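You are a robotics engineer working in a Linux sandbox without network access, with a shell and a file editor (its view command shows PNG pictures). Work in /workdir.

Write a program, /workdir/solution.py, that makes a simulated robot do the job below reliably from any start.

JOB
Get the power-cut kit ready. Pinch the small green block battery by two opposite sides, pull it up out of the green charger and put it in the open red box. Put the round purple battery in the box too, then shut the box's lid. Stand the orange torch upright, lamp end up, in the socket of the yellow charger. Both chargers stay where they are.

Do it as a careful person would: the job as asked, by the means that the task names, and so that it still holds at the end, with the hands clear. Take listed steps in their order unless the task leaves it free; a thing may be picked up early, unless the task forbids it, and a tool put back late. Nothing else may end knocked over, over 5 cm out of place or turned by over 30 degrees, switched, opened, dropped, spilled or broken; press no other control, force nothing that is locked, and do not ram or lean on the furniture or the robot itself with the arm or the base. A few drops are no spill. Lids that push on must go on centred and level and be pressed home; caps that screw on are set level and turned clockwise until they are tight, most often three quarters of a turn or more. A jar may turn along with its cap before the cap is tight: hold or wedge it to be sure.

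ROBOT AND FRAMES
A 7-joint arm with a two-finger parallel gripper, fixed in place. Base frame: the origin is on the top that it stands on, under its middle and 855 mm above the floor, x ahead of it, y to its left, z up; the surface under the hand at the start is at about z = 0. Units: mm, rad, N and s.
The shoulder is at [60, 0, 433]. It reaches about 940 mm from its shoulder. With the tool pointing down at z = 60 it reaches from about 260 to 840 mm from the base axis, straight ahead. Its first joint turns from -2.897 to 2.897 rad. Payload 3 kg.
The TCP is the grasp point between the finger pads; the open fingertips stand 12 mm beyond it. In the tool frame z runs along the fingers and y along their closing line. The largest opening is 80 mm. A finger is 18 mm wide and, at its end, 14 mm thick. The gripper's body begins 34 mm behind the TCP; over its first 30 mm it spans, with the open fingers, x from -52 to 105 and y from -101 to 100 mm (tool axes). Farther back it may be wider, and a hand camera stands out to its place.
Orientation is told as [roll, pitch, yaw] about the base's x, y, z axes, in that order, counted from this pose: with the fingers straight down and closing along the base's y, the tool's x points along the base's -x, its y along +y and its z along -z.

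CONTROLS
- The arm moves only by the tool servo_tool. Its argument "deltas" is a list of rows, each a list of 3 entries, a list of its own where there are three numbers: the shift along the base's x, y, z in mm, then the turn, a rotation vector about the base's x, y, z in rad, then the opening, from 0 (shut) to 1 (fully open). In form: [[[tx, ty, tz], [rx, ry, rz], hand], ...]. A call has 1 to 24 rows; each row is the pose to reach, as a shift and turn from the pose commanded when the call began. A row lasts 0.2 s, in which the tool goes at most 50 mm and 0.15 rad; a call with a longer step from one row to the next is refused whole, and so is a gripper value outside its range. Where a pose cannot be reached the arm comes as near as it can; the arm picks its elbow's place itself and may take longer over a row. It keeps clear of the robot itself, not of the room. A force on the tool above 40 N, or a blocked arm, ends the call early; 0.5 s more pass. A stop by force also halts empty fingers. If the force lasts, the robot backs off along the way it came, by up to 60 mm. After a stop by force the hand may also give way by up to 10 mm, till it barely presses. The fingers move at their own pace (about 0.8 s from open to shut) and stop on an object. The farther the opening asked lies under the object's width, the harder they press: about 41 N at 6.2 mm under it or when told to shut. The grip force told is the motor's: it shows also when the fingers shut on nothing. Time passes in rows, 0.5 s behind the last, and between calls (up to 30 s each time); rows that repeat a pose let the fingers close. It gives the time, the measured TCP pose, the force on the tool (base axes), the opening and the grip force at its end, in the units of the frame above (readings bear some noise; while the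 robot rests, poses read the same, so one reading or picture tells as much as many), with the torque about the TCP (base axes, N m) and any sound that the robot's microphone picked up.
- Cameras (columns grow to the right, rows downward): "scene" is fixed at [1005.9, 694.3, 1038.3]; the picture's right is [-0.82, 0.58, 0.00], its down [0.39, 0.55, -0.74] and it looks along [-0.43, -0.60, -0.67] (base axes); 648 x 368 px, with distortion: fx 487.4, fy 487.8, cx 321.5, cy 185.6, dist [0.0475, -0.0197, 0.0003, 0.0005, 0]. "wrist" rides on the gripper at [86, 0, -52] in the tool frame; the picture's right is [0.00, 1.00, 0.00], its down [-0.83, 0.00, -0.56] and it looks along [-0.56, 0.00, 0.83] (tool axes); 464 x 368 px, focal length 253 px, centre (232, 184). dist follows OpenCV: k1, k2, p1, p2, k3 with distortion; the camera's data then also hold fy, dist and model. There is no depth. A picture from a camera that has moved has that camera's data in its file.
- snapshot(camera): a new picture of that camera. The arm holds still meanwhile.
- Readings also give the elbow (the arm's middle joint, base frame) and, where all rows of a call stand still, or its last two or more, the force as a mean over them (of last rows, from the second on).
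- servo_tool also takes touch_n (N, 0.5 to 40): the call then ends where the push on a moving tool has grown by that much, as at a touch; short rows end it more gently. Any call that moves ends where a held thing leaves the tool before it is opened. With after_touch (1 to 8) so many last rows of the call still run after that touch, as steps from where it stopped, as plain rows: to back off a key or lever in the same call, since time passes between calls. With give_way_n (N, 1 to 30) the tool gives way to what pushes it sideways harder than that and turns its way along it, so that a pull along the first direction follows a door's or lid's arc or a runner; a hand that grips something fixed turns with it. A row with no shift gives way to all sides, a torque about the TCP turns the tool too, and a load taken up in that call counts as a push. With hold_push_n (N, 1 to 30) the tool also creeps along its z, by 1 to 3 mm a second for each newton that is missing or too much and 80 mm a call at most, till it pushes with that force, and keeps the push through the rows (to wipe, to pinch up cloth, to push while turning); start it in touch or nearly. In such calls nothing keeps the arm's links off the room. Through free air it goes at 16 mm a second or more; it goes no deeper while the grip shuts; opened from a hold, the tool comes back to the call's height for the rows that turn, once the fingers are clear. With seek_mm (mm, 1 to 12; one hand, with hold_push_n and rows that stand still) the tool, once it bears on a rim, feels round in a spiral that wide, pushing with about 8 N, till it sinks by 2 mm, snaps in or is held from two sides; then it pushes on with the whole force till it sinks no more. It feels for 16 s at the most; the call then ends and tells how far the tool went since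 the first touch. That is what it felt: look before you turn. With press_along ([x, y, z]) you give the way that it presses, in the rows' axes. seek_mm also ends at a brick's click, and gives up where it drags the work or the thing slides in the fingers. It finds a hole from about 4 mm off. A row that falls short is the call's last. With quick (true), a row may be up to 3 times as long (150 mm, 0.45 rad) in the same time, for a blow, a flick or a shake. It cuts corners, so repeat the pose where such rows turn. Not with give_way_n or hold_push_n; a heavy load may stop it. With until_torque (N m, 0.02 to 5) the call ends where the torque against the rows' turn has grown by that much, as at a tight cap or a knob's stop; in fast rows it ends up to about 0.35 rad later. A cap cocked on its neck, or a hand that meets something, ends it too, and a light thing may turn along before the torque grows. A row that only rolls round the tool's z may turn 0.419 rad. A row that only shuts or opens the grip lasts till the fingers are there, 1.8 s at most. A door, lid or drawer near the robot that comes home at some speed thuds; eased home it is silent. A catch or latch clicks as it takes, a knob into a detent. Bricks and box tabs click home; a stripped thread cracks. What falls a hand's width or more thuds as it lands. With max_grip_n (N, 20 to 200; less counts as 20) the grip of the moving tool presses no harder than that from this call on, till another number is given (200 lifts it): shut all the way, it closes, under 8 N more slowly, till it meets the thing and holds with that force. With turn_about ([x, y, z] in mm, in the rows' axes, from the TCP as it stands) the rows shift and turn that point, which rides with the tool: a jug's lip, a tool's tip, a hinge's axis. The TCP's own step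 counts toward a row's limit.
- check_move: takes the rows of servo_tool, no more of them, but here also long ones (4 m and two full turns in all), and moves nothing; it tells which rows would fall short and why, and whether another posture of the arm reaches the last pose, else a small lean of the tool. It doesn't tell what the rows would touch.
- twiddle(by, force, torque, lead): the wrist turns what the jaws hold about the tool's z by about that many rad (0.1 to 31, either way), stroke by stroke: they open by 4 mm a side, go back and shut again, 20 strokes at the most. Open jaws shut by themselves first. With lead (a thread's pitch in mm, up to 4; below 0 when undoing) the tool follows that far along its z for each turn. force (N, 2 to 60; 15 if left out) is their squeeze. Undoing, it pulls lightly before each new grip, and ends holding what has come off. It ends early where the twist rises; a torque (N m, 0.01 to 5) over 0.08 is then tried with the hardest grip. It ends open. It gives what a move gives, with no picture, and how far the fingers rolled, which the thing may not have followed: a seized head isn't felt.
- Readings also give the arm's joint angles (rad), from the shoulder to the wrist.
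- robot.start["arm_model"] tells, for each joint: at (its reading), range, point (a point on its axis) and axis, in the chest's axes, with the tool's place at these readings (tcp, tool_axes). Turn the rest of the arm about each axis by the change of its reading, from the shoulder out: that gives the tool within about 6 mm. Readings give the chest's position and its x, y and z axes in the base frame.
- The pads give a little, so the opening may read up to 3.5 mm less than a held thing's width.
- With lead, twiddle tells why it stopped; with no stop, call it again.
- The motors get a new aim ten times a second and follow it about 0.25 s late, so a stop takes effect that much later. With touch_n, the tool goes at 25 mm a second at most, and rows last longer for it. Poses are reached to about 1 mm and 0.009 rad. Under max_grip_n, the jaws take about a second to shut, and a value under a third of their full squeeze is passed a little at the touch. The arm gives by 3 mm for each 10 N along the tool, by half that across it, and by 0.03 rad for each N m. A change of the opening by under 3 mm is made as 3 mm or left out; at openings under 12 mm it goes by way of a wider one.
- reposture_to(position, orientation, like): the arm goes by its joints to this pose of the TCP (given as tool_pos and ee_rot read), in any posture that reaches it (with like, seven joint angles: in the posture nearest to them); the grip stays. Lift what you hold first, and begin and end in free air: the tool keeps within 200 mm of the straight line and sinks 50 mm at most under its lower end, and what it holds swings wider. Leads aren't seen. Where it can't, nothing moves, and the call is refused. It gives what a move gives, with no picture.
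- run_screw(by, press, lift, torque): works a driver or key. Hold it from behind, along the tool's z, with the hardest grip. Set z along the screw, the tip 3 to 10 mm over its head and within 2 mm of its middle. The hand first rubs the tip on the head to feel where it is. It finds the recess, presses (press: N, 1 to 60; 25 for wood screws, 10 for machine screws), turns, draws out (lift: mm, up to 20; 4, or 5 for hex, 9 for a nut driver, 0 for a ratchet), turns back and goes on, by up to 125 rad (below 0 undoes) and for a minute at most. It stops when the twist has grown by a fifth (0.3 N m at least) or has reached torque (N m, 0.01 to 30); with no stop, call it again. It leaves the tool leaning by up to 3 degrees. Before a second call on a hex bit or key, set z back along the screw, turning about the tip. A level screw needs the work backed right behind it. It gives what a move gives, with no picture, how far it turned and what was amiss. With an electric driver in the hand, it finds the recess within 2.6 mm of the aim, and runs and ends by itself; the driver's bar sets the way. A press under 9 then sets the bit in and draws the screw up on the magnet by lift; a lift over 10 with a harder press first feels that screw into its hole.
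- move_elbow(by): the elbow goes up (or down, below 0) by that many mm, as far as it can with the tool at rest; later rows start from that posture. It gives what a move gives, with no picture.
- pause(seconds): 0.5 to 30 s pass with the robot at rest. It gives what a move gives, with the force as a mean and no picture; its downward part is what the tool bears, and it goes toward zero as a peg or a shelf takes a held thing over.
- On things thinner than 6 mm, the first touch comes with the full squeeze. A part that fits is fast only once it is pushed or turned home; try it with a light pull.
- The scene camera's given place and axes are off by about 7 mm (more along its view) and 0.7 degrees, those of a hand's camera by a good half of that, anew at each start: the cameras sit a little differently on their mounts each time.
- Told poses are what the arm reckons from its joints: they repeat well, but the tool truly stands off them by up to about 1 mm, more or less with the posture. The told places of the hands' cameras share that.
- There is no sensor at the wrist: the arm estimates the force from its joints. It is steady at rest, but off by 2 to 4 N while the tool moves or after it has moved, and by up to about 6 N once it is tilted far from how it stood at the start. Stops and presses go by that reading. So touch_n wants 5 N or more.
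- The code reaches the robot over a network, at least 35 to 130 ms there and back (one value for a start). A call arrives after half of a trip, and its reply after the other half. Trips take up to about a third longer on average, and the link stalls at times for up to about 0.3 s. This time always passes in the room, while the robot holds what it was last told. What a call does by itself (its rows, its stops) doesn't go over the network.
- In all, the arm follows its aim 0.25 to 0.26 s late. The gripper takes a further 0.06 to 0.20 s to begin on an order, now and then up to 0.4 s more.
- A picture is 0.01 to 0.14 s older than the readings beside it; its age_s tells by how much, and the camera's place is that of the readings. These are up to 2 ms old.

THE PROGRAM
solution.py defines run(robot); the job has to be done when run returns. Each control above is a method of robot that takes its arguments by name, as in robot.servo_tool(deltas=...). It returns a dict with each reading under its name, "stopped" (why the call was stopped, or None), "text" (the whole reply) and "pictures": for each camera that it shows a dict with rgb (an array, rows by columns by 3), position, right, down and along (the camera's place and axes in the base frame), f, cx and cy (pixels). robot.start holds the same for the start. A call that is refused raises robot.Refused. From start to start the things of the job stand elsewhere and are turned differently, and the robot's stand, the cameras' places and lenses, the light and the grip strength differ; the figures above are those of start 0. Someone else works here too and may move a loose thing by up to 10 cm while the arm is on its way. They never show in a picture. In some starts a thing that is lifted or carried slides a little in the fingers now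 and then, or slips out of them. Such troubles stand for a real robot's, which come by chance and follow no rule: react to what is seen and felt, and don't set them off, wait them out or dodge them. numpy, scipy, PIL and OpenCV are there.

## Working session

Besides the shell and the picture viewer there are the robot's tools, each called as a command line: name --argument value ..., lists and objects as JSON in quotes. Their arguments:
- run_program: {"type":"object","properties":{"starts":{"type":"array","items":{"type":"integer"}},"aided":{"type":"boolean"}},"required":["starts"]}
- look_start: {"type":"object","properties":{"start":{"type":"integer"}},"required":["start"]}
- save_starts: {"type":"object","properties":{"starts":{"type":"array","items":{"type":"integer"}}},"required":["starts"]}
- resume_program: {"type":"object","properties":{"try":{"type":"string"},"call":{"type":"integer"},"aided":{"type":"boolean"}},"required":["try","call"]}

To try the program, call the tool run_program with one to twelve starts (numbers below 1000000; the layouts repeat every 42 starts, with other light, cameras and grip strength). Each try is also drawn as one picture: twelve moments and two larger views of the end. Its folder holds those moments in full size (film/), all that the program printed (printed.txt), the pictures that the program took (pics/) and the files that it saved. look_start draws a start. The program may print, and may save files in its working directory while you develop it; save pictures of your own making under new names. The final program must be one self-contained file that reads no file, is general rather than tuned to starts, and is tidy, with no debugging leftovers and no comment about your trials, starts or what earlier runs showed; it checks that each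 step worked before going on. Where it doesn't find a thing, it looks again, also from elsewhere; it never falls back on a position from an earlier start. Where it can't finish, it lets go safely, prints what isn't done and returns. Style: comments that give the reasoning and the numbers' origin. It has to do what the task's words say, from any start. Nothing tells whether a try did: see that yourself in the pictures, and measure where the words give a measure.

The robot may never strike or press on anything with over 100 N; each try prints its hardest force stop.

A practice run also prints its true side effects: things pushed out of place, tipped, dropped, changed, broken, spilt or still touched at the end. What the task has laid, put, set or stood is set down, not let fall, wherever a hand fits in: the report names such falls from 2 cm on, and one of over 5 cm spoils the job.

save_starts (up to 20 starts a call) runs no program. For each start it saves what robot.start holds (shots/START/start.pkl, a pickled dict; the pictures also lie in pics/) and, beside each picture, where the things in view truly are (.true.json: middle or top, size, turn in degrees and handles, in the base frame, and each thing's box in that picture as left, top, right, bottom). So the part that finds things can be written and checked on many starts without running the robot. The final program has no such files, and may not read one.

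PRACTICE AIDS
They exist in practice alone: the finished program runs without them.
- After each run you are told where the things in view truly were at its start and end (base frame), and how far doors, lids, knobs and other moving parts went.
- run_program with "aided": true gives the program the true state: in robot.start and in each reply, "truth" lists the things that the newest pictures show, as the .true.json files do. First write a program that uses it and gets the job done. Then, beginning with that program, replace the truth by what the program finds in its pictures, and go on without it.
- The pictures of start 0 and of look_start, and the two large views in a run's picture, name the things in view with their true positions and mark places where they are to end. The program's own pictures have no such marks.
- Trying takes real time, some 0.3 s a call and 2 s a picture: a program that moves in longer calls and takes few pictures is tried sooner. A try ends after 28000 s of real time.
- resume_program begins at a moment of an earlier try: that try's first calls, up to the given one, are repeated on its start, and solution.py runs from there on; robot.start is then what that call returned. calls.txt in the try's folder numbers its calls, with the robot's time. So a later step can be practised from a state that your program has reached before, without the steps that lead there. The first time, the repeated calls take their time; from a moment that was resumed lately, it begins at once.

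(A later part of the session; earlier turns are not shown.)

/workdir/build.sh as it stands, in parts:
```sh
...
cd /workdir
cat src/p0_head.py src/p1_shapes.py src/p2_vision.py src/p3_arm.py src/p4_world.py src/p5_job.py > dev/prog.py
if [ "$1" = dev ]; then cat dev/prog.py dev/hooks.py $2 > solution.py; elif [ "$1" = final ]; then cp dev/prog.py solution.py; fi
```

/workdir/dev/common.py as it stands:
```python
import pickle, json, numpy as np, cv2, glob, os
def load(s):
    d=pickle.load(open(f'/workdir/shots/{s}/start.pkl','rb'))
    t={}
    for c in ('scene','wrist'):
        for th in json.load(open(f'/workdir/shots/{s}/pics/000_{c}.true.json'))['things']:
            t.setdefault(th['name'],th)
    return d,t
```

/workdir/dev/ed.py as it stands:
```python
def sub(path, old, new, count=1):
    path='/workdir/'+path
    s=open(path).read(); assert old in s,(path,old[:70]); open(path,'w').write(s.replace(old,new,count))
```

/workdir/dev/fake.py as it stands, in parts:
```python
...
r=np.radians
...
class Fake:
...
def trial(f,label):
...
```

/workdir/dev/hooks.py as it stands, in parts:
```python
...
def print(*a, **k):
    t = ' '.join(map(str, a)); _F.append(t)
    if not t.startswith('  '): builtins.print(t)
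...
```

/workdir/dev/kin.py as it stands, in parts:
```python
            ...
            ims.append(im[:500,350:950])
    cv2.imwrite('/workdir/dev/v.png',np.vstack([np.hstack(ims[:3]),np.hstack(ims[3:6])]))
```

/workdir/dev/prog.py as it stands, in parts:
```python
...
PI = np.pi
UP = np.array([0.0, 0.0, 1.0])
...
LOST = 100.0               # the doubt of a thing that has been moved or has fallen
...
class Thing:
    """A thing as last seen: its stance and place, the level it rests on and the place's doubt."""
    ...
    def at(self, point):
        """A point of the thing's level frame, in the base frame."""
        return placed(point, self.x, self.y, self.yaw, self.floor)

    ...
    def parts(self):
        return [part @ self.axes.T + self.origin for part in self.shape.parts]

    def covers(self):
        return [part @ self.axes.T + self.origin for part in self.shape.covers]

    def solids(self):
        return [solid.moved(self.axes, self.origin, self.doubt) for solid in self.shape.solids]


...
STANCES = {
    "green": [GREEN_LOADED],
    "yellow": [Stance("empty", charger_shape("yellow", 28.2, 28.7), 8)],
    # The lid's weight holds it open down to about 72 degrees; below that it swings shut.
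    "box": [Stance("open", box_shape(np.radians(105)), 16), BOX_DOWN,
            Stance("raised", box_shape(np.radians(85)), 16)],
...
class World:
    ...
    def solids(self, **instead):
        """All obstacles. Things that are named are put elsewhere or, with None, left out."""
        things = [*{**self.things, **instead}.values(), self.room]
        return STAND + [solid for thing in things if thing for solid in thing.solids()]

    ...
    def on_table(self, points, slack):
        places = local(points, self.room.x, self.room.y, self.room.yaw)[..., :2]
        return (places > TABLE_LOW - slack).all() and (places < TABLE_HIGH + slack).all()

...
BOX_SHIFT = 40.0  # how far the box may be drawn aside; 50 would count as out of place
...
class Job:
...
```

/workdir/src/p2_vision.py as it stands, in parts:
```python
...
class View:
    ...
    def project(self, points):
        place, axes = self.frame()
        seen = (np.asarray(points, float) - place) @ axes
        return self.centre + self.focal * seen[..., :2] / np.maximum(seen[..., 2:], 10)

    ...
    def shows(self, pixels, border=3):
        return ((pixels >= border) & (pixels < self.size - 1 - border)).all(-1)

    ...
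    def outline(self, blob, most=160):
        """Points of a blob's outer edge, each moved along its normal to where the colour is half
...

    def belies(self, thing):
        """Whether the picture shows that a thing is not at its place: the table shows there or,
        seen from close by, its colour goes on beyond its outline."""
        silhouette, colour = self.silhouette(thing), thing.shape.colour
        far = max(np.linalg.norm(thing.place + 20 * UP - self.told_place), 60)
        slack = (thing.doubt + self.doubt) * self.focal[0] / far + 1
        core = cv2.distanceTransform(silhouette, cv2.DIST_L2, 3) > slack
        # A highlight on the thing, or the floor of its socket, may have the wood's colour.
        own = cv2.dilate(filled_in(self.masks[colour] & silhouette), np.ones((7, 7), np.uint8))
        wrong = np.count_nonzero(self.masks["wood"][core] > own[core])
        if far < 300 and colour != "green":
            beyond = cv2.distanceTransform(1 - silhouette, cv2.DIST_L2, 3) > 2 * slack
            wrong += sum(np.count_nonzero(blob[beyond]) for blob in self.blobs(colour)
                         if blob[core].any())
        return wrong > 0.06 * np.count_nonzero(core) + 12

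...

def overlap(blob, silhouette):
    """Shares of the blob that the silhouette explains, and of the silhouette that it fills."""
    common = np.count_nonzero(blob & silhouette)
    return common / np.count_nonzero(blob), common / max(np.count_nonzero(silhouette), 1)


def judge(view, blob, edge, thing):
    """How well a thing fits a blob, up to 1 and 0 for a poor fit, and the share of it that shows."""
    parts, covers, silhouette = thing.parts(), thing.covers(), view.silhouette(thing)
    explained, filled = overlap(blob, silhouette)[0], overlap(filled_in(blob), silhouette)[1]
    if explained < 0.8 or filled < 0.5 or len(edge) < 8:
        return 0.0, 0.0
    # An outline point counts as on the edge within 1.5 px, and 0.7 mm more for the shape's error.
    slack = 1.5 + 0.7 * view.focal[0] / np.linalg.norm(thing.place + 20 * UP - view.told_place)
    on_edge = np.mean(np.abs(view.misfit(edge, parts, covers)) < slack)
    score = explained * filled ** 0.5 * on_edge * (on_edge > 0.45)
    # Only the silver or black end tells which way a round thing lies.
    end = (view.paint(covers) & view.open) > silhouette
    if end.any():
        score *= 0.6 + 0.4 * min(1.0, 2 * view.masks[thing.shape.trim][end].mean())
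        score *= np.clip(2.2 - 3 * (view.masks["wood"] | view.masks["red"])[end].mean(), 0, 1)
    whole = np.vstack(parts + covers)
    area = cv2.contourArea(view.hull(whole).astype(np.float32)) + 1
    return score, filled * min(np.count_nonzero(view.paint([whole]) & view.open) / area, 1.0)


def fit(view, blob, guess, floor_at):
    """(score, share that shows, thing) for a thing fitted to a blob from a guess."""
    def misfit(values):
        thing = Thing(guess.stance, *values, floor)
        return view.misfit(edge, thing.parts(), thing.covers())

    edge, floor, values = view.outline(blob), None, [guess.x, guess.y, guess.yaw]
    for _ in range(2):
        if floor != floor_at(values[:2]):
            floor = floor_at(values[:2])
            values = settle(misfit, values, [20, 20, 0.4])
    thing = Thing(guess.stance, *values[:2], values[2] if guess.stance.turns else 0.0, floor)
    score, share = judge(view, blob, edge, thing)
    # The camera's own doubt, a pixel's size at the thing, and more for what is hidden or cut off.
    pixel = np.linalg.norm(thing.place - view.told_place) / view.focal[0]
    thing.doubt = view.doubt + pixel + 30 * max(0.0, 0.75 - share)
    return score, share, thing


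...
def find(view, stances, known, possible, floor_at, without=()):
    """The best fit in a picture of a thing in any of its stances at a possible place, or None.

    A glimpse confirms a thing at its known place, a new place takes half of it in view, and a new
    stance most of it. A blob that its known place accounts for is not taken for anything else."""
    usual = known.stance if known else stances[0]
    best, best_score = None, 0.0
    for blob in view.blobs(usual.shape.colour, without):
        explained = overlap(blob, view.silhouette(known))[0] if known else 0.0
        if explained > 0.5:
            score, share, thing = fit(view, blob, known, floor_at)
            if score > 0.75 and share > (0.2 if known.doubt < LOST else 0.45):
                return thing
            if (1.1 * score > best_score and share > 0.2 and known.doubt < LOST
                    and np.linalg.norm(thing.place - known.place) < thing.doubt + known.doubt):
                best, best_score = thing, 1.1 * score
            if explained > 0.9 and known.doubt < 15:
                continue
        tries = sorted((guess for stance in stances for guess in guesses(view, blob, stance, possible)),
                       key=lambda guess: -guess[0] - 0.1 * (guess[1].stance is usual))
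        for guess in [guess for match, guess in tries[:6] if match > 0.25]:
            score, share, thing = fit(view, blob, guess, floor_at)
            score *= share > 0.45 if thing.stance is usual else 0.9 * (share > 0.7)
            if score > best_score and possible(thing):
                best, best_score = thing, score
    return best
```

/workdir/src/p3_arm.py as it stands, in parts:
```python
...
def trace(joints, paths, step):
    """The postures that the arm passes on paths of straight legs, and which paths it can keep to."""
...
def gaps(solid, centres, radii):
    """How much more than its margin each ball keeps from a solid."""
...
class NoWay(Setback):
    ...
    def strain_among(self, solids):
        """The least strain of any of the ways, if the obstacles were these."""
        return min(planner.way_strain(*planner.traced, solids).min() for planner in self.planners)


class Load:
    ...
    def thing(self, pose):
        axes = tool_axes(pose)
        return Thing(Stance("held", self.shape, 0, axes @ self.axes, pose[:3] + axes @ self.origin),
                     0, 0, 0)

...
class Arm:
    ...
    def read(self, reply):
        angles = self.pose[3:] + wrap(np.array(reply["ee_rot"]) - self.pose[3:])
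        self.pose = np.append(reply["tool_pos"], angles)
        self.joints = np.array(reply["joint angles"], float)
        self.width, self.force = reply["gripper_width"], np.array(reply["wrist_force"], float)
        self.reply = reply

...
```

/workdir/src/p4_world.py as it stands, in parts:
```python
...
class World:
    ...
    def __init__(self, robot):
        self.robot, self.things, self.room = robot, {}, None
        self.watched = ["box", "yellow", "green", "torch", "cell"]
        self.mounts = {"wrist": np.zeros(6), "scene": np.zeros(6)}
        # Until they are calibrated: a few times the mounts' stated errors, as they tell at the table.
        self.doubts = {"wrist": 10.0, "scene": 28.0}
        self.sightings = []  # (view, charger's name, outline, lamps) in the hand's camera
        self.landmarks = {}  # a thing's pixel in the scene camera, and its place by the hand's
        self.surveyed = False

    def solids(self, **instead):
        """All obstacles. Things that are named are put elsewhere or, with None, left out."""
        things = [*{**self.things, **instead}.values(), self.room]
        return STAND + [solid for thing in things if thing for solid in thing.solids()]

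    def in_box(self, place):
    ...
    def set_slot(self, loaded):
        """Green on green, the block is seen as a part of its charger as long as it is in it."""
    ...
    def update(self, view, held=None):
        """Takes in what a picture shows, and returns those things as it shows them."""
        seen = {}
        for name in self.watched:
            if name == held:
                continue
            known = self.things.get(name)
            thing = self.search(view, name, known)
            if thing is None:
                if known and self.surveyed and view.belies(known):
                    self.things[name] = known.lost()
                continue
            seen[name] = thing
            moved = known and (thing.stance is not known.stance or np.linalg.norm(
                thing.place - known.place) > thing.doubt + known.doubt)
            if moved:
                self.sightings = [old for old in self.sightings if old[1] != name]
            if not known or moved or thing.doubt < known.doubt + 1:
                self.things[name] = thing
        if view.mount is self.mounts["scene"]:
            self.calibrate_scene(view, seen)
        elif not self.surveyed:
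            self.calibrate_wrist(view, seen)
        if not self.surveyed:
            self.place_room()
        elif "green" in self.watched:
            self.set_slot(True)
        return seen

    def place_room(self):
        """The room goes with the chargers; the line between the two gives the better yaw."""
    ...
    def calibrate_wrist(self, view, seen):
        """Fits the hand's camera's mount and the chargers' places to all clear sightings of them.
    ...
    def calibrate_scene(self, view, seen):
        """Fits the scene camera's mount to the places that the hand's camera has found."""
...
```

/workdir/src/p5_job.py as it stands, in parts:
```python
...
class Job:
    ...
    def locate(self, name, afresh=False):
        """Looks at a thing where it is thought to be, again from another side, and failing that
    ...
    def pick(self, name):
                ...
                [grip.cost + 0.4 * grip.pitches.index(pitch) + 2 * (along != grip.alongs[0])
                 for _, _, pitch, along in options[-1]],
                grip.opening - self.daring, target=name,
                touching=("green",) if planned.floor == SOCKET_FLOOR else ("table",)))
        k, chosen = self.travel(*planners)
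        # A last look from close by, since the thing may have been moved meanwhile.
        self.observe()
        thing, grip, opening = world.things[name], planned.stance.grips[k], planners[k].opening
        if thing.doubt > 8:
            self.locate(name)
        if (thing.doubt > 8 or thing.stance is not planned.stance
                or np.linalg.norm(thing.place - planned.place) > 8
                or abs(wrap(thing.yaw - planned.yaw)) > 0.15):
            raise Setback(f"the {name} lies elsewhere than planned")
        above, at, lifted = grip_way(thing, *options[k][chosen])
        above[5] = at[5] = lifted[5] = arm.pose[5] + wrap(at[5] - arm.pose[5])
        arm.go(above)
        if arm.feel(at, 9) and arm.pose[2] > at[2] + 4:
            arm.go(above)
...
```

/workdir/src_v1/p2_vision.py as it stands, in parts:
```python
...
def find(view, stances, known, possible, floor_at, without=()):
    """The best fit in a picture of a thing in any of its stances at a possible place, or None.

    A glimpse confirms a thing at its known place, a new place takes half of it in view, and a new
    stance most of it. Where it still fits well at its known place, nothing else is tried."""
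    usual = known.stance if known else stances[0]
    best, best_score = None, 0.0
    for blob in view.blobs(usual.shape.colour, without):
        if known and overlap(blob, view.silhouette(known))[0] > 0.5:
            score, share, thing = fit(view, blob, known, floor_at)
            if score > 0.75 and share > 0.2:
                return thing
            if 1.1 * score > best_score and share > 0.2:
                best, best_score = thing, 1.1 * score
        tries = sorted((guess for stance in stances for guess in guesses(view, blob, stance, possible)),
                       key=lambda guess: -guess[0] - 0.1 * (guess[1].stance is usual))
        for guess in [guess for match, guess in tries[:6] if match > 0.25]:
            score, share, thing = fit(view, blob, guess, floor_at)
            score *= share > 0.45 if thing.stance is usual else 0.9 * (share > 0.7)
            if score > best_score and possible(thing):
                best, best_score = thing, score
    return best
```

```bash
cd /workdir; grep -n "" runs/017_start40/trace.txt | awk -F: '/\[42\]/{f=1} /\[58\]/{f=0} f' | cut -d: -f2- | cut -c1-190; echo; head -32 runs/017_start37/trace.txt | cut -c1-200
```

```text
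   [42] t70 [417 -16 169] [ 0.    0.59 -0.52] q[ 0.2  0.3 -0.4  2.5  0.4  1.   0.1] w50.0 F[-0.  1. -0.]  
   [43] t75 [ 717 -106   60] [-0.    0.    1.47] q[-0.2  1.   0.1  1.6 -0.1  0.6 -1.6] w50.0 F[-0.  2.  0.]  
      TRUE cell now [806. -73.  16.] tilt 134 (was [ 717. -108.   16.])
   [44] scene: box(6.4,-1.2,0) d11; yellow(1.0,-1.2,6) d10; torch(5.7,-0.4,0) d10; cell(4.1,0.5,179) d10
   [45] wrist: torch(-12.2,-37.3,-107) d2 lying; cell(1.2,4.5,-178) d2
the round battery in the box: the cell lies elsewhere than planned
   [46] t78 [ 717 -105  150] [-0.    0.    1.47] q[-0.2  0.8  0.1  1.7 -0.1  0.7 -1.6] w50.0 F[ 2.  0. -2.]  
   [47] t80 [807 -69  60] [0.01 0.   0.79] q[-0.1  1.2 -0.   1.1  0.   0.8 -0.9] w50.0 F[-1.  2.  0.]  
      TRUE torch now [790.  39.  82.] tilt 31 (was [752.  11.  86.])
   [48] scene: box(5.4,-1.0,-0) d14; yellow(0.6,1.4,4) d12; torch(-104.0,-16.7,173) d18 lying; cell(7.9,1.6,170) d18
      TRUE torch now [831.  68.  27.] tilt 83 (was [790.  39.  82.])
   [49] wrist: cell(2.0,3.9,179) d2
   [50] t81 [808 -69  60] [-0.   -0.    0.76] q[-0.1  1.2 -0.   1.1  0.   0.8 -0.9] w50.0 F[-1.  2.  1.]  
   [51] t85 [808 -69  16] [-0.   -0.    0.75] q[-0.1  1.3 -0.   1.   0.   0.8 -0.9] w50.0 F[ 2.  1. -2.]  
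   [52] t86 [809 -69  16] [-0.   -0.    0.75] q[-0.1  1.3 -0.   1.   0.   0.8 -0.9] w31.1 F[ 2.  2. -2.]  
   [53] t88 [808 -69  50] [-0.   -0.    0.75] q[-0.1  1.2 -0.   1.1  0.   0.8 -0.9] w31.1 F[ 2.  0. -2.]  
      TRUE torch now [828.  63.  22.] tilt 87 (was [831.  68.  27.])
   [54] scene: box(5.3,-1.0,0) d15; yellow(4.0,-1.4,14) d15; torch(3.0,-1.8,36) d10 lying
   [55] wrist: 
   [56] t91 [808 -69  68] [-0.   -0.    0.75] q[-0.1  1.2 -0.   1.1  0.   0.8 -0.9] w31.1 F[ 1. -0. -0.]  
   [57] t95 [627 -25  68] [-0.    0.    1.55] q[-0.1  0.7  0.1  2.1 -0.2  0.3 -1.5] w31.1 F[ 1.  1. -3.]  

   [0] scene: box(5.3,8.9,-0) d31; yellow(2.8,10.6,1) d30; green(551,-209,-1) d31 loaded; torch(4.5,10.8,0) d31; cell(3.9,11.5,-3) d31
   [0] wrist: box(0.2,-3.0,-1) d12; yellow(9.7,-12.3,1) d13; torch(1.9,-8.0,0) d17; cell(3.8,-7.0,-1) d12
        cal [ 0.   0.  -0.1] [-0.05 -0.01  0.  ] [('y', False)] green(551,-209,-1) d31 loaded; yellow(12.0,-13.2,2) d10
   [1] t5 [500 -78 198] [ 0.   -0.1  -0.39] q[ 0.1  0.2 -0.2  2.6  0.1  0.2  0.2] w80.0 F[-2.  1.  1.]  
   [2] scene: box(3.8,9.5,-0) d31; yellow(2.6,10.4,-1) d30; green(3.4,15.7,-8) d31; torch(4.5,10.7,0) d31; cell(4.1,11.5,-4) d31
   [3] wrist: green(1.6,-2.2,2) d11; torch(1.6,-0.6,0) d11; cell(4.7,1.2,4) d17
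        cal [ 0.   0.2 -0.9] [-0.09 -0.04 -0.04] [('g', True)] green(1.1,-3.9,1) d8; yellow(13.9,-15.0,2) d8
   [4] t9 [ 445 -141  198] [-0.01 -0.1  -1.32] q[ 0.3  0.1 -0.6  2.7 -0.1  0.3  1.1] w80.0 F[-1. -0.  1.]  
   [5] scene: box(3.7,9.7,-0) d31; yellow(2.5,10.4,-1) d30; green(-1.2,11.4,-9) d31; torch(4.3,10.9,0) d31; cell(4.0,11.4,-3) d31
   [6] wrist: green(1.9,-2.1,-1) d9; torch(3.0,1.1,0) d22
        cal [0.  0.9 0.8] [-0.33  0.01 -0.  ] [('g', True)] green(3.1,-4.4,0) d4; yellow(17.5,-15.0,1) d4
   [7] t12 [515 -24 220] [-0.01 -0.1  -1.31] q[ 0.4  0.1 -0.5  2.6 -0.1  0.4  1.4] w80.0 F[0. 0. 1.]  
   [8] t14 [ 729 -179  237] [ 0.    0.25 -1.91] q[-0.   0.7 -0.4  1.6  0.6  0.9  1.2] w80.0 F[-1. -2.  2.]  
   [9] t16 [ 803 -190  231] [ 0.    0.25 -1.91] q[-0.1  1.  -0.3  1.1  0.6  1.1  1.4] w80.0 F[-1. -1.  1.]  
   [10] scene: box(4.3,9.8,-0) d31; yellow(2.6,10.5,-1) d30; cell(3.8,11.6,-3) d31
   [11] wrist: yellow(-1.4,-4.7,0) d5; green(-9.0,-5.3,-2) d5; cell(-3.4,-2.1,-0) d5
        cal [-0.  -0.2  2.2] [ 0.04 -0.01 -0.01] [('g', True), ('y', True)] green(-4.9,-2.1,-2) d10; yellow(-0.3,-1.8,-0) d10
   [12] t19 [ 797 -104  268] [ 0.    0.25 -1.54] q[-0.   0.9 -0.3  1.2  0.5  1.2  1.1] w80.0 F[-1. -2. -1.]  
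   [13] t23 [739 -34 144] [-0.    0.26  0.3 ] q[ 0.   0.9 -0.1  1.4 -0.   1.1 -0.3] w80.0 F[ 1. -1.  1.]  
   [14] t25 [ 758 -143  165] [-0.    0.25  0.3 ] q[-0.1  1.  -0.1  1.2 -0.   1.2 -0.5] w80.0 F[-0. -0. -0.]  
   [15] scene: box(20.5,-19.7,1) d30; yellow(17.2,-14.7,-0) d19; cell(19.0,-13.9,-5) d22
   [16] wrist: yellow(0.2,-0.7,-0) d11; cell(-1.9,1.3,-0) d11
        cal [-0.4 -0.3  2.9] [ 0.12 -0.04  0.03] [('y', True)] green(-4.2,-1.3,-1) d2; yellow(-0.5,-1.2,0) d2
   [17] t29 [ 786 -163  170] [0.   0.6  1.57] q[ 0.   1.  -0.2  1.4 -0.6  0.9 -1.3] w80.0 F[1. 2. 0.]  
   [18] scene: box(21.6,-13.6,0) d31; yellow(18.5,-9.3,-1) d14
   [19] wrist: yellow(-1.7,-1.1,-0) d3
        cal [-0.   0.   2.7] [ 0.04  0.01 -0.  ] [('y', True)] green(-4.3,-2.4,-1) d2; yellow(-2.3,-0.7,-0) d2
   [20] t32 [ 632 -165  216] [0.   0.6  1.58] q[ 0.1  0.5 -0.3  2.1 -0.8  0.7 -1.1] w80.0 F[ 1.  2. -1.]  
   [21] scene: box(25.7,-15.5,-0) d15; yellow(18.5,-9.4,-1) d14; green(11.1,-10.3,0) d15; torch(21.8,-10.8,0) d27; cell(21.5,-9.6,-4) d15
   [22] wrist: yellow(0.5,0.2,0) d3; green(-2.9,0.6,-1) d3; cell(-1.2,2.0,-0) d3
        cal [0.  0.  1.6] [ 0.09  0.02 -0.  ] [('g', True), ('y', True)] green(-3.2,-0.3,-0) d10; yellow(1.2,-0.2,1) d10
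   [23] t38 [555 109 323] [0.   0.59 1.05] q[ 0.4  0.3 -0.1  2.  -0.4  1.4 -0.5] w80.0 F[ 0.  1. -1.]  
```

View /workdir/runs/017_start40/film.png

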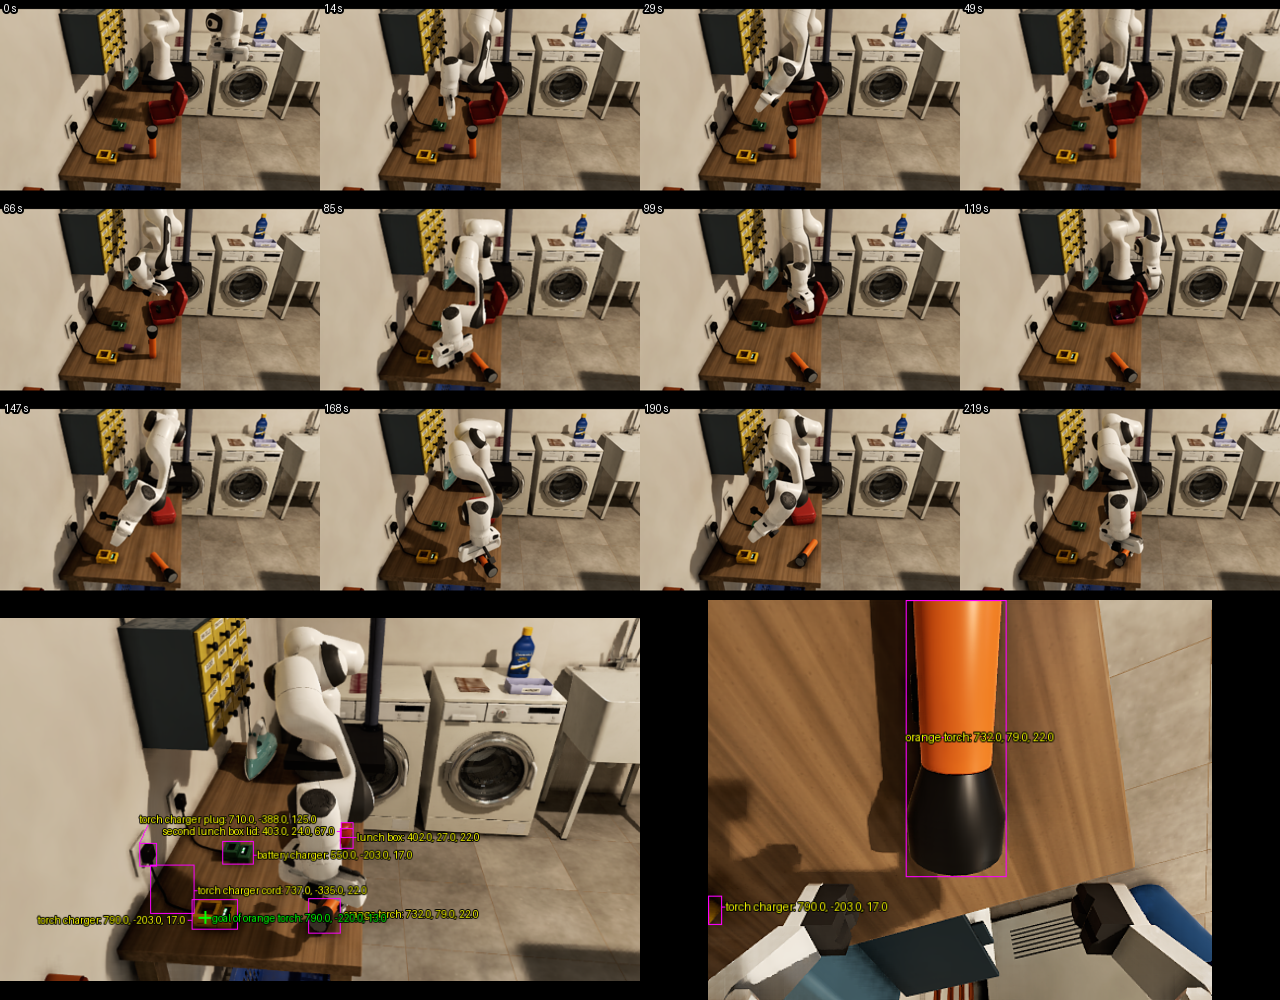

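```bash
cd /workdir; cat dev/sheet.py dev/vb.py dev/vs.py | head -90; cd dev; python sheet.py 017_start40 44 45 48 49
```

```text
"""python sheet.py RUN n1 n2 ... -> /tmp/sheet.png of snapshots with these call numbers"""
import sys,pickle,numpy as np,cv2
def pics(run):
    L=pickle.load(open(f'/workdir/runs/{run}/log.pkl','rb'))
    return {n:e[1] for n,e in enumerate(L) if e[0] in('snap','start')},L
def sheet(ims,cols=3,out='/tmp/sheet.png'):
    h=max(i.shape[0] for i in ims);w=max(i.shape[1] for i in ims)
    ims=[np.pad(i,((0,h-i.shape[0]),(0,w-i.shape[1]),(0,0))) for i in ims]
    while len(ims)%cols: ims.append(np.zeros_like(ims[0]))
    cv2.imwrite(out,np.vstack([np.hstack(ims[k:k+cols]) for k in range(0,len(ims),cols)])[...,::-1])
if __name__=='__main__':
    P,_=pics(sys.argv[1]);ims=[]
    for n in map(int,sys.argv[2:]):
        im=np.ascontiguousarray(list(P[n]['pictures'].values())[-1]['rgb']).copy();cv2.putText(im,str(n),(4,16),0,.6,(255,255,0),2);ims.append(im)
    sheet(ims,min(3,len(ims)))
"""vision debug: python vb.py RUN N name -> scores, /tmp/v.png"""
import sys,pickle
from prog import *
np.set_printoptions(suppress=True,linewidth=200,precision=2)
def logs(run):
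    L=pickle.load(open(f'/workdir/runs/{run}/log.pkl','rb'))
    for e in L:
        if e[0]!='snap': st=e[1]
        else: e[1]['state']=st
    return L
def view_of(e,mount=None):
    rep=e[1];cam=list(rep['pictures'])[-1];m,d,T=rep.get('cal',(np.zeros(6),10,None))
    v=View(rep['pictures'][cam],m.copy() if mount is None else mount,d)
    if 'open' in rep:
        v.open=np.unpackbits(rep['open'])[:v.open.size].reshape(v.open.shape);v.hide([])
    elif 'state' in rep: v.hide(Arm(type('R',(),{'start':rep['state']})).outline(cam=='scene'))
    return v,T,cam
def true_thing(name,T,loaded=None):
    t=T[name]
    if name=='green':
        b=T.get('block');ld=b is not None and np.hypot(b[0]-t[0],b[1]-t[1])<8 and b[2]<45
        return Thing(GREEN_LOADED if ld else GREEN_EMPTY,t[0],t[1],t[3])
    if name=='torch': return Thing(TORCH_UP,t[0],t[1],0,round(t[2]-86))
    if name=='cell': return Thing(STANCES['cell'][0],t[0],t[1],t[3],round(t[2]-16))
    if name=='block': return Thing(BLOCK_UP,t[0],t[1],t[3],round(t[2]-24.5))
    return Thing(STANCES[name][0],t[0],t[1],t[3])
if __name__=='__main__':
    L=logs(sys.argv[1]);ims=[]
    for a in sys.argv[2:]:
        n,name=a.split(':');v,T,cam=view_of(L[int(n)])
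        T=T or next(e[1]['cal'][2] for e in L if 'cal' in e[1])
        th=true_thing(name,T);im=cv2.resize(v.rgb,None,fx=2,fy=2,interpolation=cv2.INTER_NEAREST)
        blob=max(v.blobs(th.shape.colour),key=lambda b:overlap(b,v.silhouette(th))[1]);edge=v.outline(blob)
        sc,sh,f=fit(v,blob,th,lambda p:th.floor)
        print(a,'score %.2f share %.2f'%(sc,sh),'overlap',np.array(overlap(blob,v.silhouette(f))),'on_edge %.2f'%np.mean(np.abs(v.misfit(edge,f.parts(),f.covers()))<1.5),'err',f.place-th.place,'true on_edge %.2f'%np.mean(np.abs(v.misfit(edge,th.parts(),th.covers()))<1.5))
        for t,c in((th,(0,255,255)),(f,(255,0,255))):
            for p in t.parts()+t.covers(): cv2.polylines(im,[np.round((np.clip(v.hull(p),-3e3,3e3)*2+.5)*8).astype(np.int32)],True,c,1,cv2.LINE_AA,3)
        for p in edge: cv2.circle(im,tuple(np.round(p*2+.5).astype(int).tolist()),1,(255,255,255),-1)
        ys,xs=np.nonzero(blob);c=np.array([ys.mean(),xs.mean()])*2;c=np.clip(c.astype(int),200,np.array(im.shape[:2])-200)
        ims.append(im[c[0]-200:c[0]+200,c[1]-200:c[1]+200])
    from sheet import sheet;sheet(ims,min(4,len(ims)),'/tmp/v.png')
"""python vs.py RUN:N:name[:f] ... -> /tmp/v.png; cyan true, magenta found"""
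import sys;args=sys.argv[1:];sys.argv=sys.argv[:1]
import io,contextlib
with contextlib.redirect_stdout(io.StringIO()): from t_bench import *
from sheet import sheet
ims=[];LL={}
for a in args:
    run,n,name,*f=a.split(':');L=LL.setdefault(run,None) or logs(run);LL[run]=L;e=L[int(n)];v,T,cam=view_of(e)
    mem={}
    for x in L[:int(n)+1]:
        for t in x[1].get('truth',[]):
            if t['name']=='second lunch box lid': mem['lid']=t
    TT=truth_things(T,{},mem);w=World(None);w.mounts[cam]=v.mount;w.things=dict(TT);w.place_room();w.surveyed=True
    th=TT.get(name) or Thing(STANCES[name][0],*T[name][:2],0)
    g=w.search(v,name,Thing(STANCES[name][0],th.x+60,th.y+60,0,0,LOST) if f else th)
    im=v.rgb.copy();im=np.clip(255*(im/255.)**.7,0,255).astype(np.uint8);im=cv2.resize(im,None,fx=2,fy=2,interpolation=cv2.INTER_NEAREST)
    m=cv2.resize(v.masks[th.shape.colour],None,fx=2,fy=2,interpolation=cv2.INTER_NEAREST);im[m>cv2.erode(m,np.ones((3,3),np.uint8))]=255
    for t,c in((th,(0,255,255)),(g,(255,0,255))):
        for p in t.parts()+t.covers() if t else []: cv2.polylines(im,[np.round((np.clip(v.hull(p),-3e3,3e3)*2+.5)*8).astype(np.int32)],True,c,1,cv2.LINE_AA,3)
    c=v.project(np.vstack((g or th).parts()).mean(0))[::-1]*2;c=np.clip(c.astype(int),150,np.array(im.shape[:2])-150)
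    im=im[c[0]-150:c[0]+150,c[1]-150:c[1]+150].copy();cv2.putText(im,a[4:],(2,14),0,.5,(255,255,0),1);ims.append(im)
sheet(ims,min(5,len(ims)),'/tmp/v.png')
```

View /tmp/sheet.png

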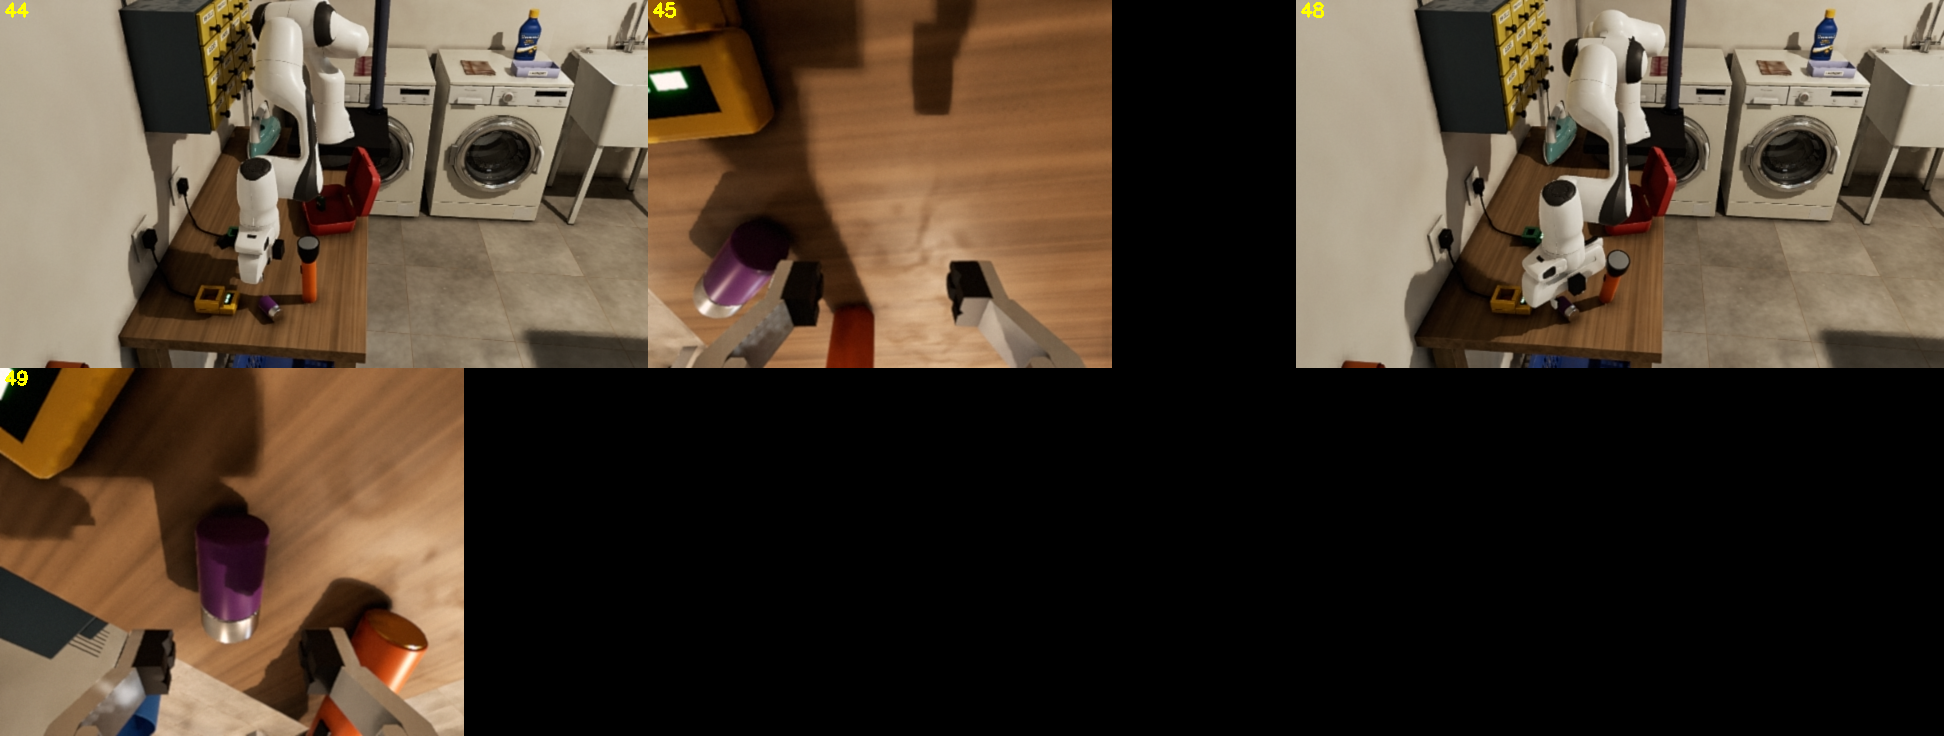

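```bash
cd /workdir; cat > /tmp/e2.py <<'EOF'
import sys; sys.path.insert(0,'/workdir/dev')
from ed import sub
p='src/p2_vision.py'
sub(p,'''    def belies(self, thing):
        """Whether the picture shows that a thing is not at its place: the table shows there or,
        seen from close by, its colour goes on beyond its outline."""
        silhouette, colour = self.silhouette(thing), thing.shape.colour
        far = max(np.linalg.norm(thing.place + 20 * UP - self.told_place), 60)
        slack = (thing.doubt + self.doubt) * self.focal[0] / far + 1
        core = cv2.distanceTransform(silhouette, cv2.DIST_L2, 3) > slack
''','''    def span(self, length, thing):
        """How many pixels a length takes at a thing's place."""
        far = np.linalg.norm(thing.place + 20 * UP - self.told_place)
        return length * self.focal[0] / max(far, 60)

    def belies(self, thing):
        """Whether the picture shows that a thing is not at its place: the table shows there or,
        seen from close by, its colour goes on beyond its outline."""
        silhouette, colour = self.silhouette(thing), thing.shape.colour
        slack = self.span(thing.doubt + self.doubt, thing) + 1
        core = cv2.distanceTransform(silhouette, cv2.DIST_L2, 3) > slack
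''')
sub(p,'''        if far < 300 and colour != "green":
            beyond = cv2.distanceTransform(1 - silhouette, cv2.DIST_L2, 3) > 2 * slack
''','''        if self.span(1.2, thing) > 1 and colour != "green":
            beyond = grown(silhouette, 2 * slack) == 0
''')
sub(p,'''def overlap(blob''','''def grown(mask, pixels):
    return (cv2.distanceTransform(1 - mask, cv2.DIST_L2, 3) <= pixels).astype(np.uint8)


def overlap(blob''')
sub(p,'''    slack = 1.5 + 0.7 * view.focal[0] / np.linalg.norm(thing.place + 20 * UP - view.told_place)
''','''    slack = 1.5 + view.span(0.7, thing)
''')
sub(p,'''    pixel = np.linalg.norm(thing.place - view.told_place) / view.focal[0]
    thing.doubt = view.doubt + pixel + 30 * max(0.0, 0.75 - share)
''','''    thing.doubt = view.doubt + 1 / view.span(1, thing) + 30 * max(0.0, 0.75 - share)
''')
sub(p,'''        explained = overlap(blob, view.silhouette(known))[0] if known else 0.0
        if explained > 0.5:
''','''        if known and overlap(blob, view.silhouette(known))[0] > 0.5:
''')
sub(p,'''            if explained > 0.9 and known.doubt < 15:
                continue
''','''            around = grown(view.silhouette(known), view.span(known.doubt, known))
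            if known.doubt < 15 and overlap(blob, around)[0] > 0.95:
                continue
''')
sub(p,'''            score *= share > 0.45 if thing.stance is usual else 0.9 * (share > 0.7)
''','''            framed = view.shows(view.project(np.vstack(thing.parts() + thing.covers()))).mean()
            score *= share > 0.45 if thing.stance is usual else 0.9 * (min(share, framed) > 0.7)
''')
p='src/p4_world.py'
sub(p,'''        self.surveyed = False

''','''        self.former = {}     # a thing's old place, while only one picture shows it elsewhere
        self.surveyed = False

''')
sub(p,'''        things = [*{**self.things, **instead}.values(), self.room]
''','''        things = [*{**self.things, **instead}.values(), self.room]
        things += [self.former.get(name) for name in self.things if name not in instead]
''')
sub(p,'''            moved = known and (thing.stance is not known.stance or np.linalg.norm(
                thing.place - known.place) > thing.doubt + known.doubt)
            if moved:
                self.sightings = [old for old in self.sightings if old[1] != name]
            if not known or moved or thing.doubt < known.doubt + 1:
                self.things[name] = thing
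        if view.mount is self.mounts["scene"]:
            self.calibrate_scene(view, seen)
        elif not self.surveyed:
            self.calibrate_wrist(view, seen)
        if not self.surveyed:
            self.place_room()
        elif "green" in self.watched:
            self.set_slot(True)
        return seen
''','''            shift = np.linalg.norm(thing.place - known.place) if known else 0.0
            moved = known and (thing.stance is not known.stance or shift > thing.doubt + known.doubt)
            self.former.pop(name, None)
            if moved and known.doubt < LOST and not view.belies(known):
                self.former[name] = known
            if moved and shift > 25:  # more than a camera's error would account for
                self.sightings = [old for old in self.sightings if old[1] != name]
            if not known or moved or thing.doubt < known.doubt + 1:
                self.things[name] = thing
        if not self.surveyed:
            if view.mount is self.mounts["wrist"]:
                self.calibrate_wrist(view, seen)
            self.place_room()
        elif view.mount is self.mounts["scene"]:
            self.calibrate_scene(view, seen)
        if self.surveyed and "green" in self.watched:
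            self.set_slot(True)
        return seen
''')
p='src/p5_job.py'
sub(p,'''        if thing.doubt > 8:
            self.locate(name)
        if (thing.doubt > 8 or thing.stance''','''        vague = thing.doubt > world.doubts["wrist"] + 6.5
        if vague:
            self.locate(name)
        if (vague or thing.stance''')
EOF
python3 /tmp/e2.py; ./build.sh dev; cat > dev/f28.py <<'EOF'
from fake import *
f=Fake(28);f.T['cell']=Thing(STANCES['cell'][0],578,-83,r(77)+PI/2,doubt=0)
trial(f,28)
EOF
cd dev; DIAG=6 python f28.py 2>&1 | cut -c1-150; cat t_bench.py | head -70; python sheet.py 017_start28 50 53 54
```

```text
from [424.2  31.4 174.8   0.    0.3   0. ] q [ 0.4  0.2 -0.3  2.7  0.1  0.6 -0. ] target cell load None
   [591.6 -86.1  51.1   0.    0.3  -0.2] sw3 okTrue lee0.71@2 gap -16 ('lid', [7, 0, 0, -122, 46])
   [591.6 -86.1  51.1   0.    0.3  -0.2] sw2 okTrue lee0.73@2 gap -16 ('lid', [7, 0, 0, -122, 46])
   [591.6 -86.1  51.1   0.    0.3  -0.2] sw1 okTrue lee0.72@2 gap -16 ('lid', [7, 0, 0, -122, 46])
   [591.6 -86.1  51.1   0.    0.3  -0.2] sw0 okTrue lee0.70@2 gap -16 ('lid', [7, 0, 0, -122, 46])
   [591.6 -86.1  51.1   0.    0.3  -0.2] sw5 okTrue lee0.67@2 gap -16 ('lid', [7, 0, 0, -122, 46])
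   [591.6 -86.1  51.1   0.    0.3  -0.2] sw6 okTrue lee0.60@2 gap -16 ('lid', [7, 0, 0, -122, 46])
from [424.2  31.4 174.8   0.    0.3   0. ] q [ 0.4  0.2 -0.3  2.7  0.1  0.6 -0. ] target cell load None
   [576.7 -88.8  51.7   0.   -0.4   1.3] sw8 okTrue lee0.77@2 gap -21 ('lid', [7, -41, 9, -53, 14])
   [578.  -83.   51.7   0.   -0.4   1.3] sw8 okTrue lee0.77@2 gap -21 ('lid', [7, -41, 9, -53, 14])
   [579.3 -77.2  51.7   0.   -0.4   1.3] sw8 okTrue lee0.77@2 gap -23 ('lid', [7, -33, 0, -78, 26])
   [576.7 -88.8  51.1   0.   -0.3   1.3] sw7 okTrue lee0.75@6 gap -24 ('lid', [7, -33, 0, -78, 26])
   [576.7 -88.8  51.1   0.   -0.3   1.3] sw8 okTrue lee0.79@2 gap -24 ('lid', [7, -33, 0, -78, 26])
   [576.7 -88.8  51.7   0.    0.8  -1.8] sw5 okTrue lee0.65@2 gap -27 ('lid', [7, 92, 0, -60, 23])
"""stateless benchmark of World.search on logged pictures: python t_bench.py RUNS"""
from vb import *
import collections,os
TN={'torch':'orange torch','cell':'torch battery','block':'charged spare battery','box':'lunch box','yellow':'torch charger cradle','green':'battery charger'}
def truth_things(T,tr,w):
    out={}
    for name in('box','yellow','green','torch','cell','block'):
        if name not in T: continue
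        th=true_thing(name,T);t=T[name]
        if name=='box':
            lid=tr.get('second lunch box lid') or w.get('lid');w['lid']=lid
            if lid and lid['centre'][2]<85: th=Thing(BOX_DOWN,th.x,th.y,th.yaw)
        if name=='torch' and t[4]>45: th=None
        if name=='cell' and abs(th.floor-13.5)<1.2: th=Thing(STANCES['cell'][1],th.x,th.y,0)
        if th and name in('torch','cell','block') and not(min(abs(th.floor-f) for f in(0,4.5,13))<1.3): th=None
        if th and name=='block' and th.floor>10: th=None
        if th: out[name]=th
    return out
C=collections.Counter();step=int(os.environ.get('STEP',1))
for run in sys.argv[1:]:
    L=logs(run);mem={};held=False;bad=[]
    for n,e in enumerate(L):
        if e[0]=='servo' and 'deltas' in e[2]: held=e[2]['deltas'][-1][2]==0 and e[1]['gripper_width']>10 and e[1]['gripper_width']
        if e[0]!='snap' or 'cal' not in e[1] or 'cal' not in e[1]: continue
        v,T,cam=view_of(e);tr={t['name']:t for t in e[1]['truth']};TT=truth_things(T,tr,mem)
        if cam=='scene' and n%3 or 'green' not in TT or 'yellow' not in TT: continue
        w=World(None);w.mounts[cam]=v.mount;w.things=dict(TT);w.place_room();w.surveyed=True
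        for name,th in TT.items():
            if held and name==('torch' if 50<held<54 else 'cell' if held>29 else 'block'): continue
            if name=='green' and th.stance is GREEN_EMPTY or name in('cell','block') and TT.get('box') and TT['box'].stance is BOX_DOWN: continue
            sil=v.silhouette(th);whole=np.vstack(th.parts());inpic=v.shows(v.project(whole)).all()
            plain=inpic and sil.sum()>120 and v.masks[th.shape.colour][sil>0].mean()>.6
            for mode,known in(('track',th),('fresh',Thing(STANCES[name][0],th.x+60,th.y+60,0,0,LOST))):
                f=w.search(v,name,known);C[mode,name,'plain']+=plain
                if f is None:
                    if plain: C[mode,name,'miss']+=1;bad.append(f'{n}:{name}/{mode[0]}{cam[0]} miss')
                    if mode=='track' and v.belies(th): C[mode,name,'belie']+=1;bad.append(f'{n}:{name}/{cam[0]} BELIE')
                    continue
                err=np.hypot(f.x-th.x,f.y-th.y);dy=abs(wrap((f.yaw-th.yaw)*(2 if name in('cell','block') else 1)))/(2 if name in('cell','block') else 1)
                if f.stance.name!=th.stance.name or err>f.doubt+3 or (dy>.25 and f.doubt<9):
                    C[mode,name,'wrong']+=1;bad.append(f'{n}:{name}/{mode[0]}{cam[0]} {f.stance.name if f.stance.name!=th.stance.name else ""} e{err:.0f} y{dy:.1f} d{f.doubt:.0f}')
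    print(run,'; '.join(bad)[:int(os.environ.get('W',420))],flush=True)
for m in('track','fresh'): print(m,{n:[int(C[m,n,k]) for k in('plain','miss','wrong','belie')] for n in TN})
```

View /tmp/sheet.png

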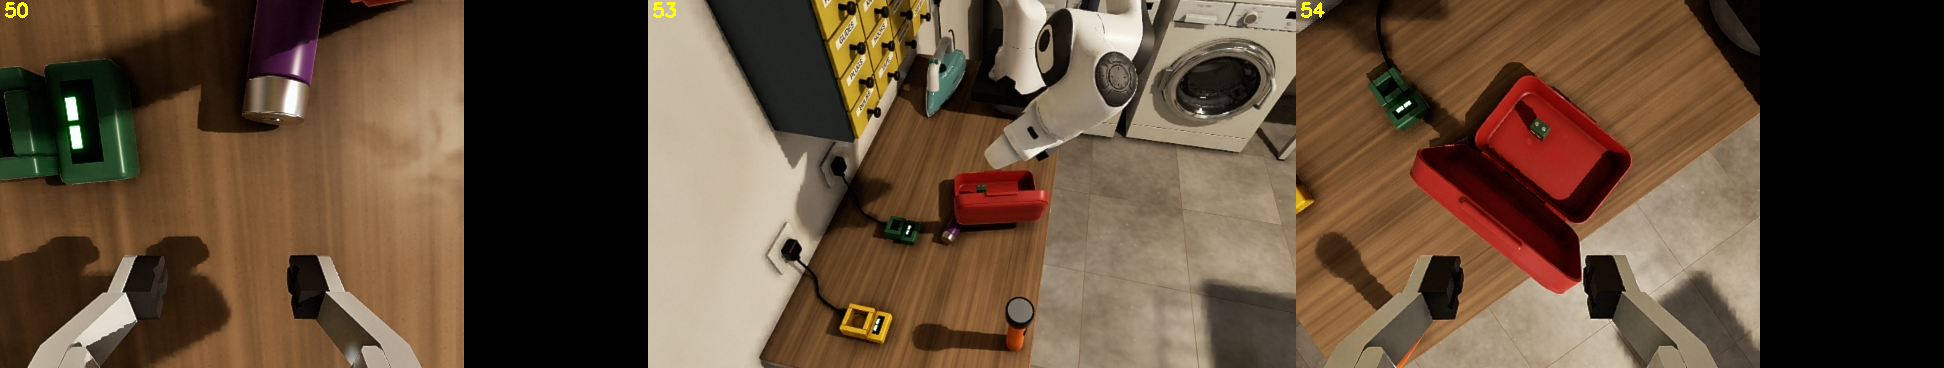

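```bash
cd /workdir/dev; cat > f28.py <<'EOF'
from fake import *
import fake
_c=Job.cost_of_drawing
def c(job,box,side,nw):
    r_=_c(job,box,side,nw);w=job.world
    drawn=Thing(box.stance,*box.at(BOX_SHIFT*side)[:2],box.yaw);body,lid=drawn.parts()
    print(np.round(side),r_,w.on_table(body,20),[(s.name,round(gaps(s,np.vstack([body,lid]),0).min())) for s in w.solids(box=None) if s.name!='table' and gaps(s,np.vstack([body,lid]),0).min()<5],nw.strain_among(w.solids(box=drawn)),file=sys.stderr);return r_
Job.cost_of_drawing=c
f=Fake(28);f.T['cell']=Thing(STANCES['cell'][0],578,-83,r(77)+PI/2,doubt=0)
trial(f,28)
EOF
python f28.py 2>&1 | cut -c1-150 | awk 'NR<=8 || /^28/'; python - <<'EOF'
import pickle,numpy as np
L=open('/workdir/runs/017_start28/trace.txt').read().split('\n')
print('\n'.join(l[:170] for l in L if any(f'[{n}]' in l for n in range(48,58))))
EOF
```

```text
[1. 0. 0.] inf True [('cell', 5)] inf
[0. 1. 0.] inf True [('cell', 0)] inf
[-1.  0.  0.] 1.3303268215111186 True [] 1.3303268215111186
[-0. -1.  0.] 3.257562670330445 True [] 3.257562670330445
[1. 0. 0.] inf True [('cell', 5)] inf
[0. 1. 0.] inf True [('cell', 0)] inf
[-1.  0.  0.] 1.0792368376546237 True [] 1.0792368376546237
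[-0. -1.  0.] 3.079554529645223 True [] 3.079554529645223
28 BAD 87s 78c 42p sw1 dev1 cpu23 0  ['draw[-1.  0.]', 'draw[-1.  0.]', 'draw[-1.  0.]', 'draw[-1.  0.]', 'draw[-1.  0.]', 'draw[-1.  0.]', 'draw[-1. 
   [48] t74 [ 673 -118   60] [-0.    0.5  -0.09] q[ 0.   1.1 -0.3  1.3  0.2  1.3 -0.2] w49.9 F[ 2. -0.  2.]  
   [49] scene: box(-0.8,-2.2,1) d22; yellow(1.8,0.1,0) d14; torch(0.3,1.9,0) d14
   [50] wrist: cell(-1.4,-0.8,180) d2
   [51] t78 [ 673 -119  321] [-0.    0.5  -0.09] q[ 0.1  0.7 -0.4  1.3  0.2  1.6 -0.2] w49.9 F[ 3. -2.  4.]  
   [52] t81 [537  54 321] [-0.    0.6   0.96] q[ 0.4  0.2 -0.2  2.1 -0.3  1.3 -0.6] w49.9 F[ 2. -1.  2.]  
   [53] scene: box(-0.1,-1.9,1) d15; yellow(1.8,0.0,1) d14; torch(0.3,2.0,0) d14; cell(3.7,-0.6,-178) d15
   [54] wrist: box(-0.9,-0.7,-0) d3; block(-1.1,-0.1,0) d4
   [55] t86 [556  17 315] [-0.    0.59 -0.09] q[ 0.3  0.4 -0.3  1.9  0.2  1.5  0. ] w49.9 F[ 1. -1.  2.]  
   [56] scene: box(0.2,-1.5,1) d15; yellow(1.9,0.1,0) d14; torch(0.4,2.0,0) d14; cell(2.8,-0.9,-180) d15
   [57] wrist: box(-0.5,-1.4,-0) d3; block(-1.1,-0.1,0) d4
```

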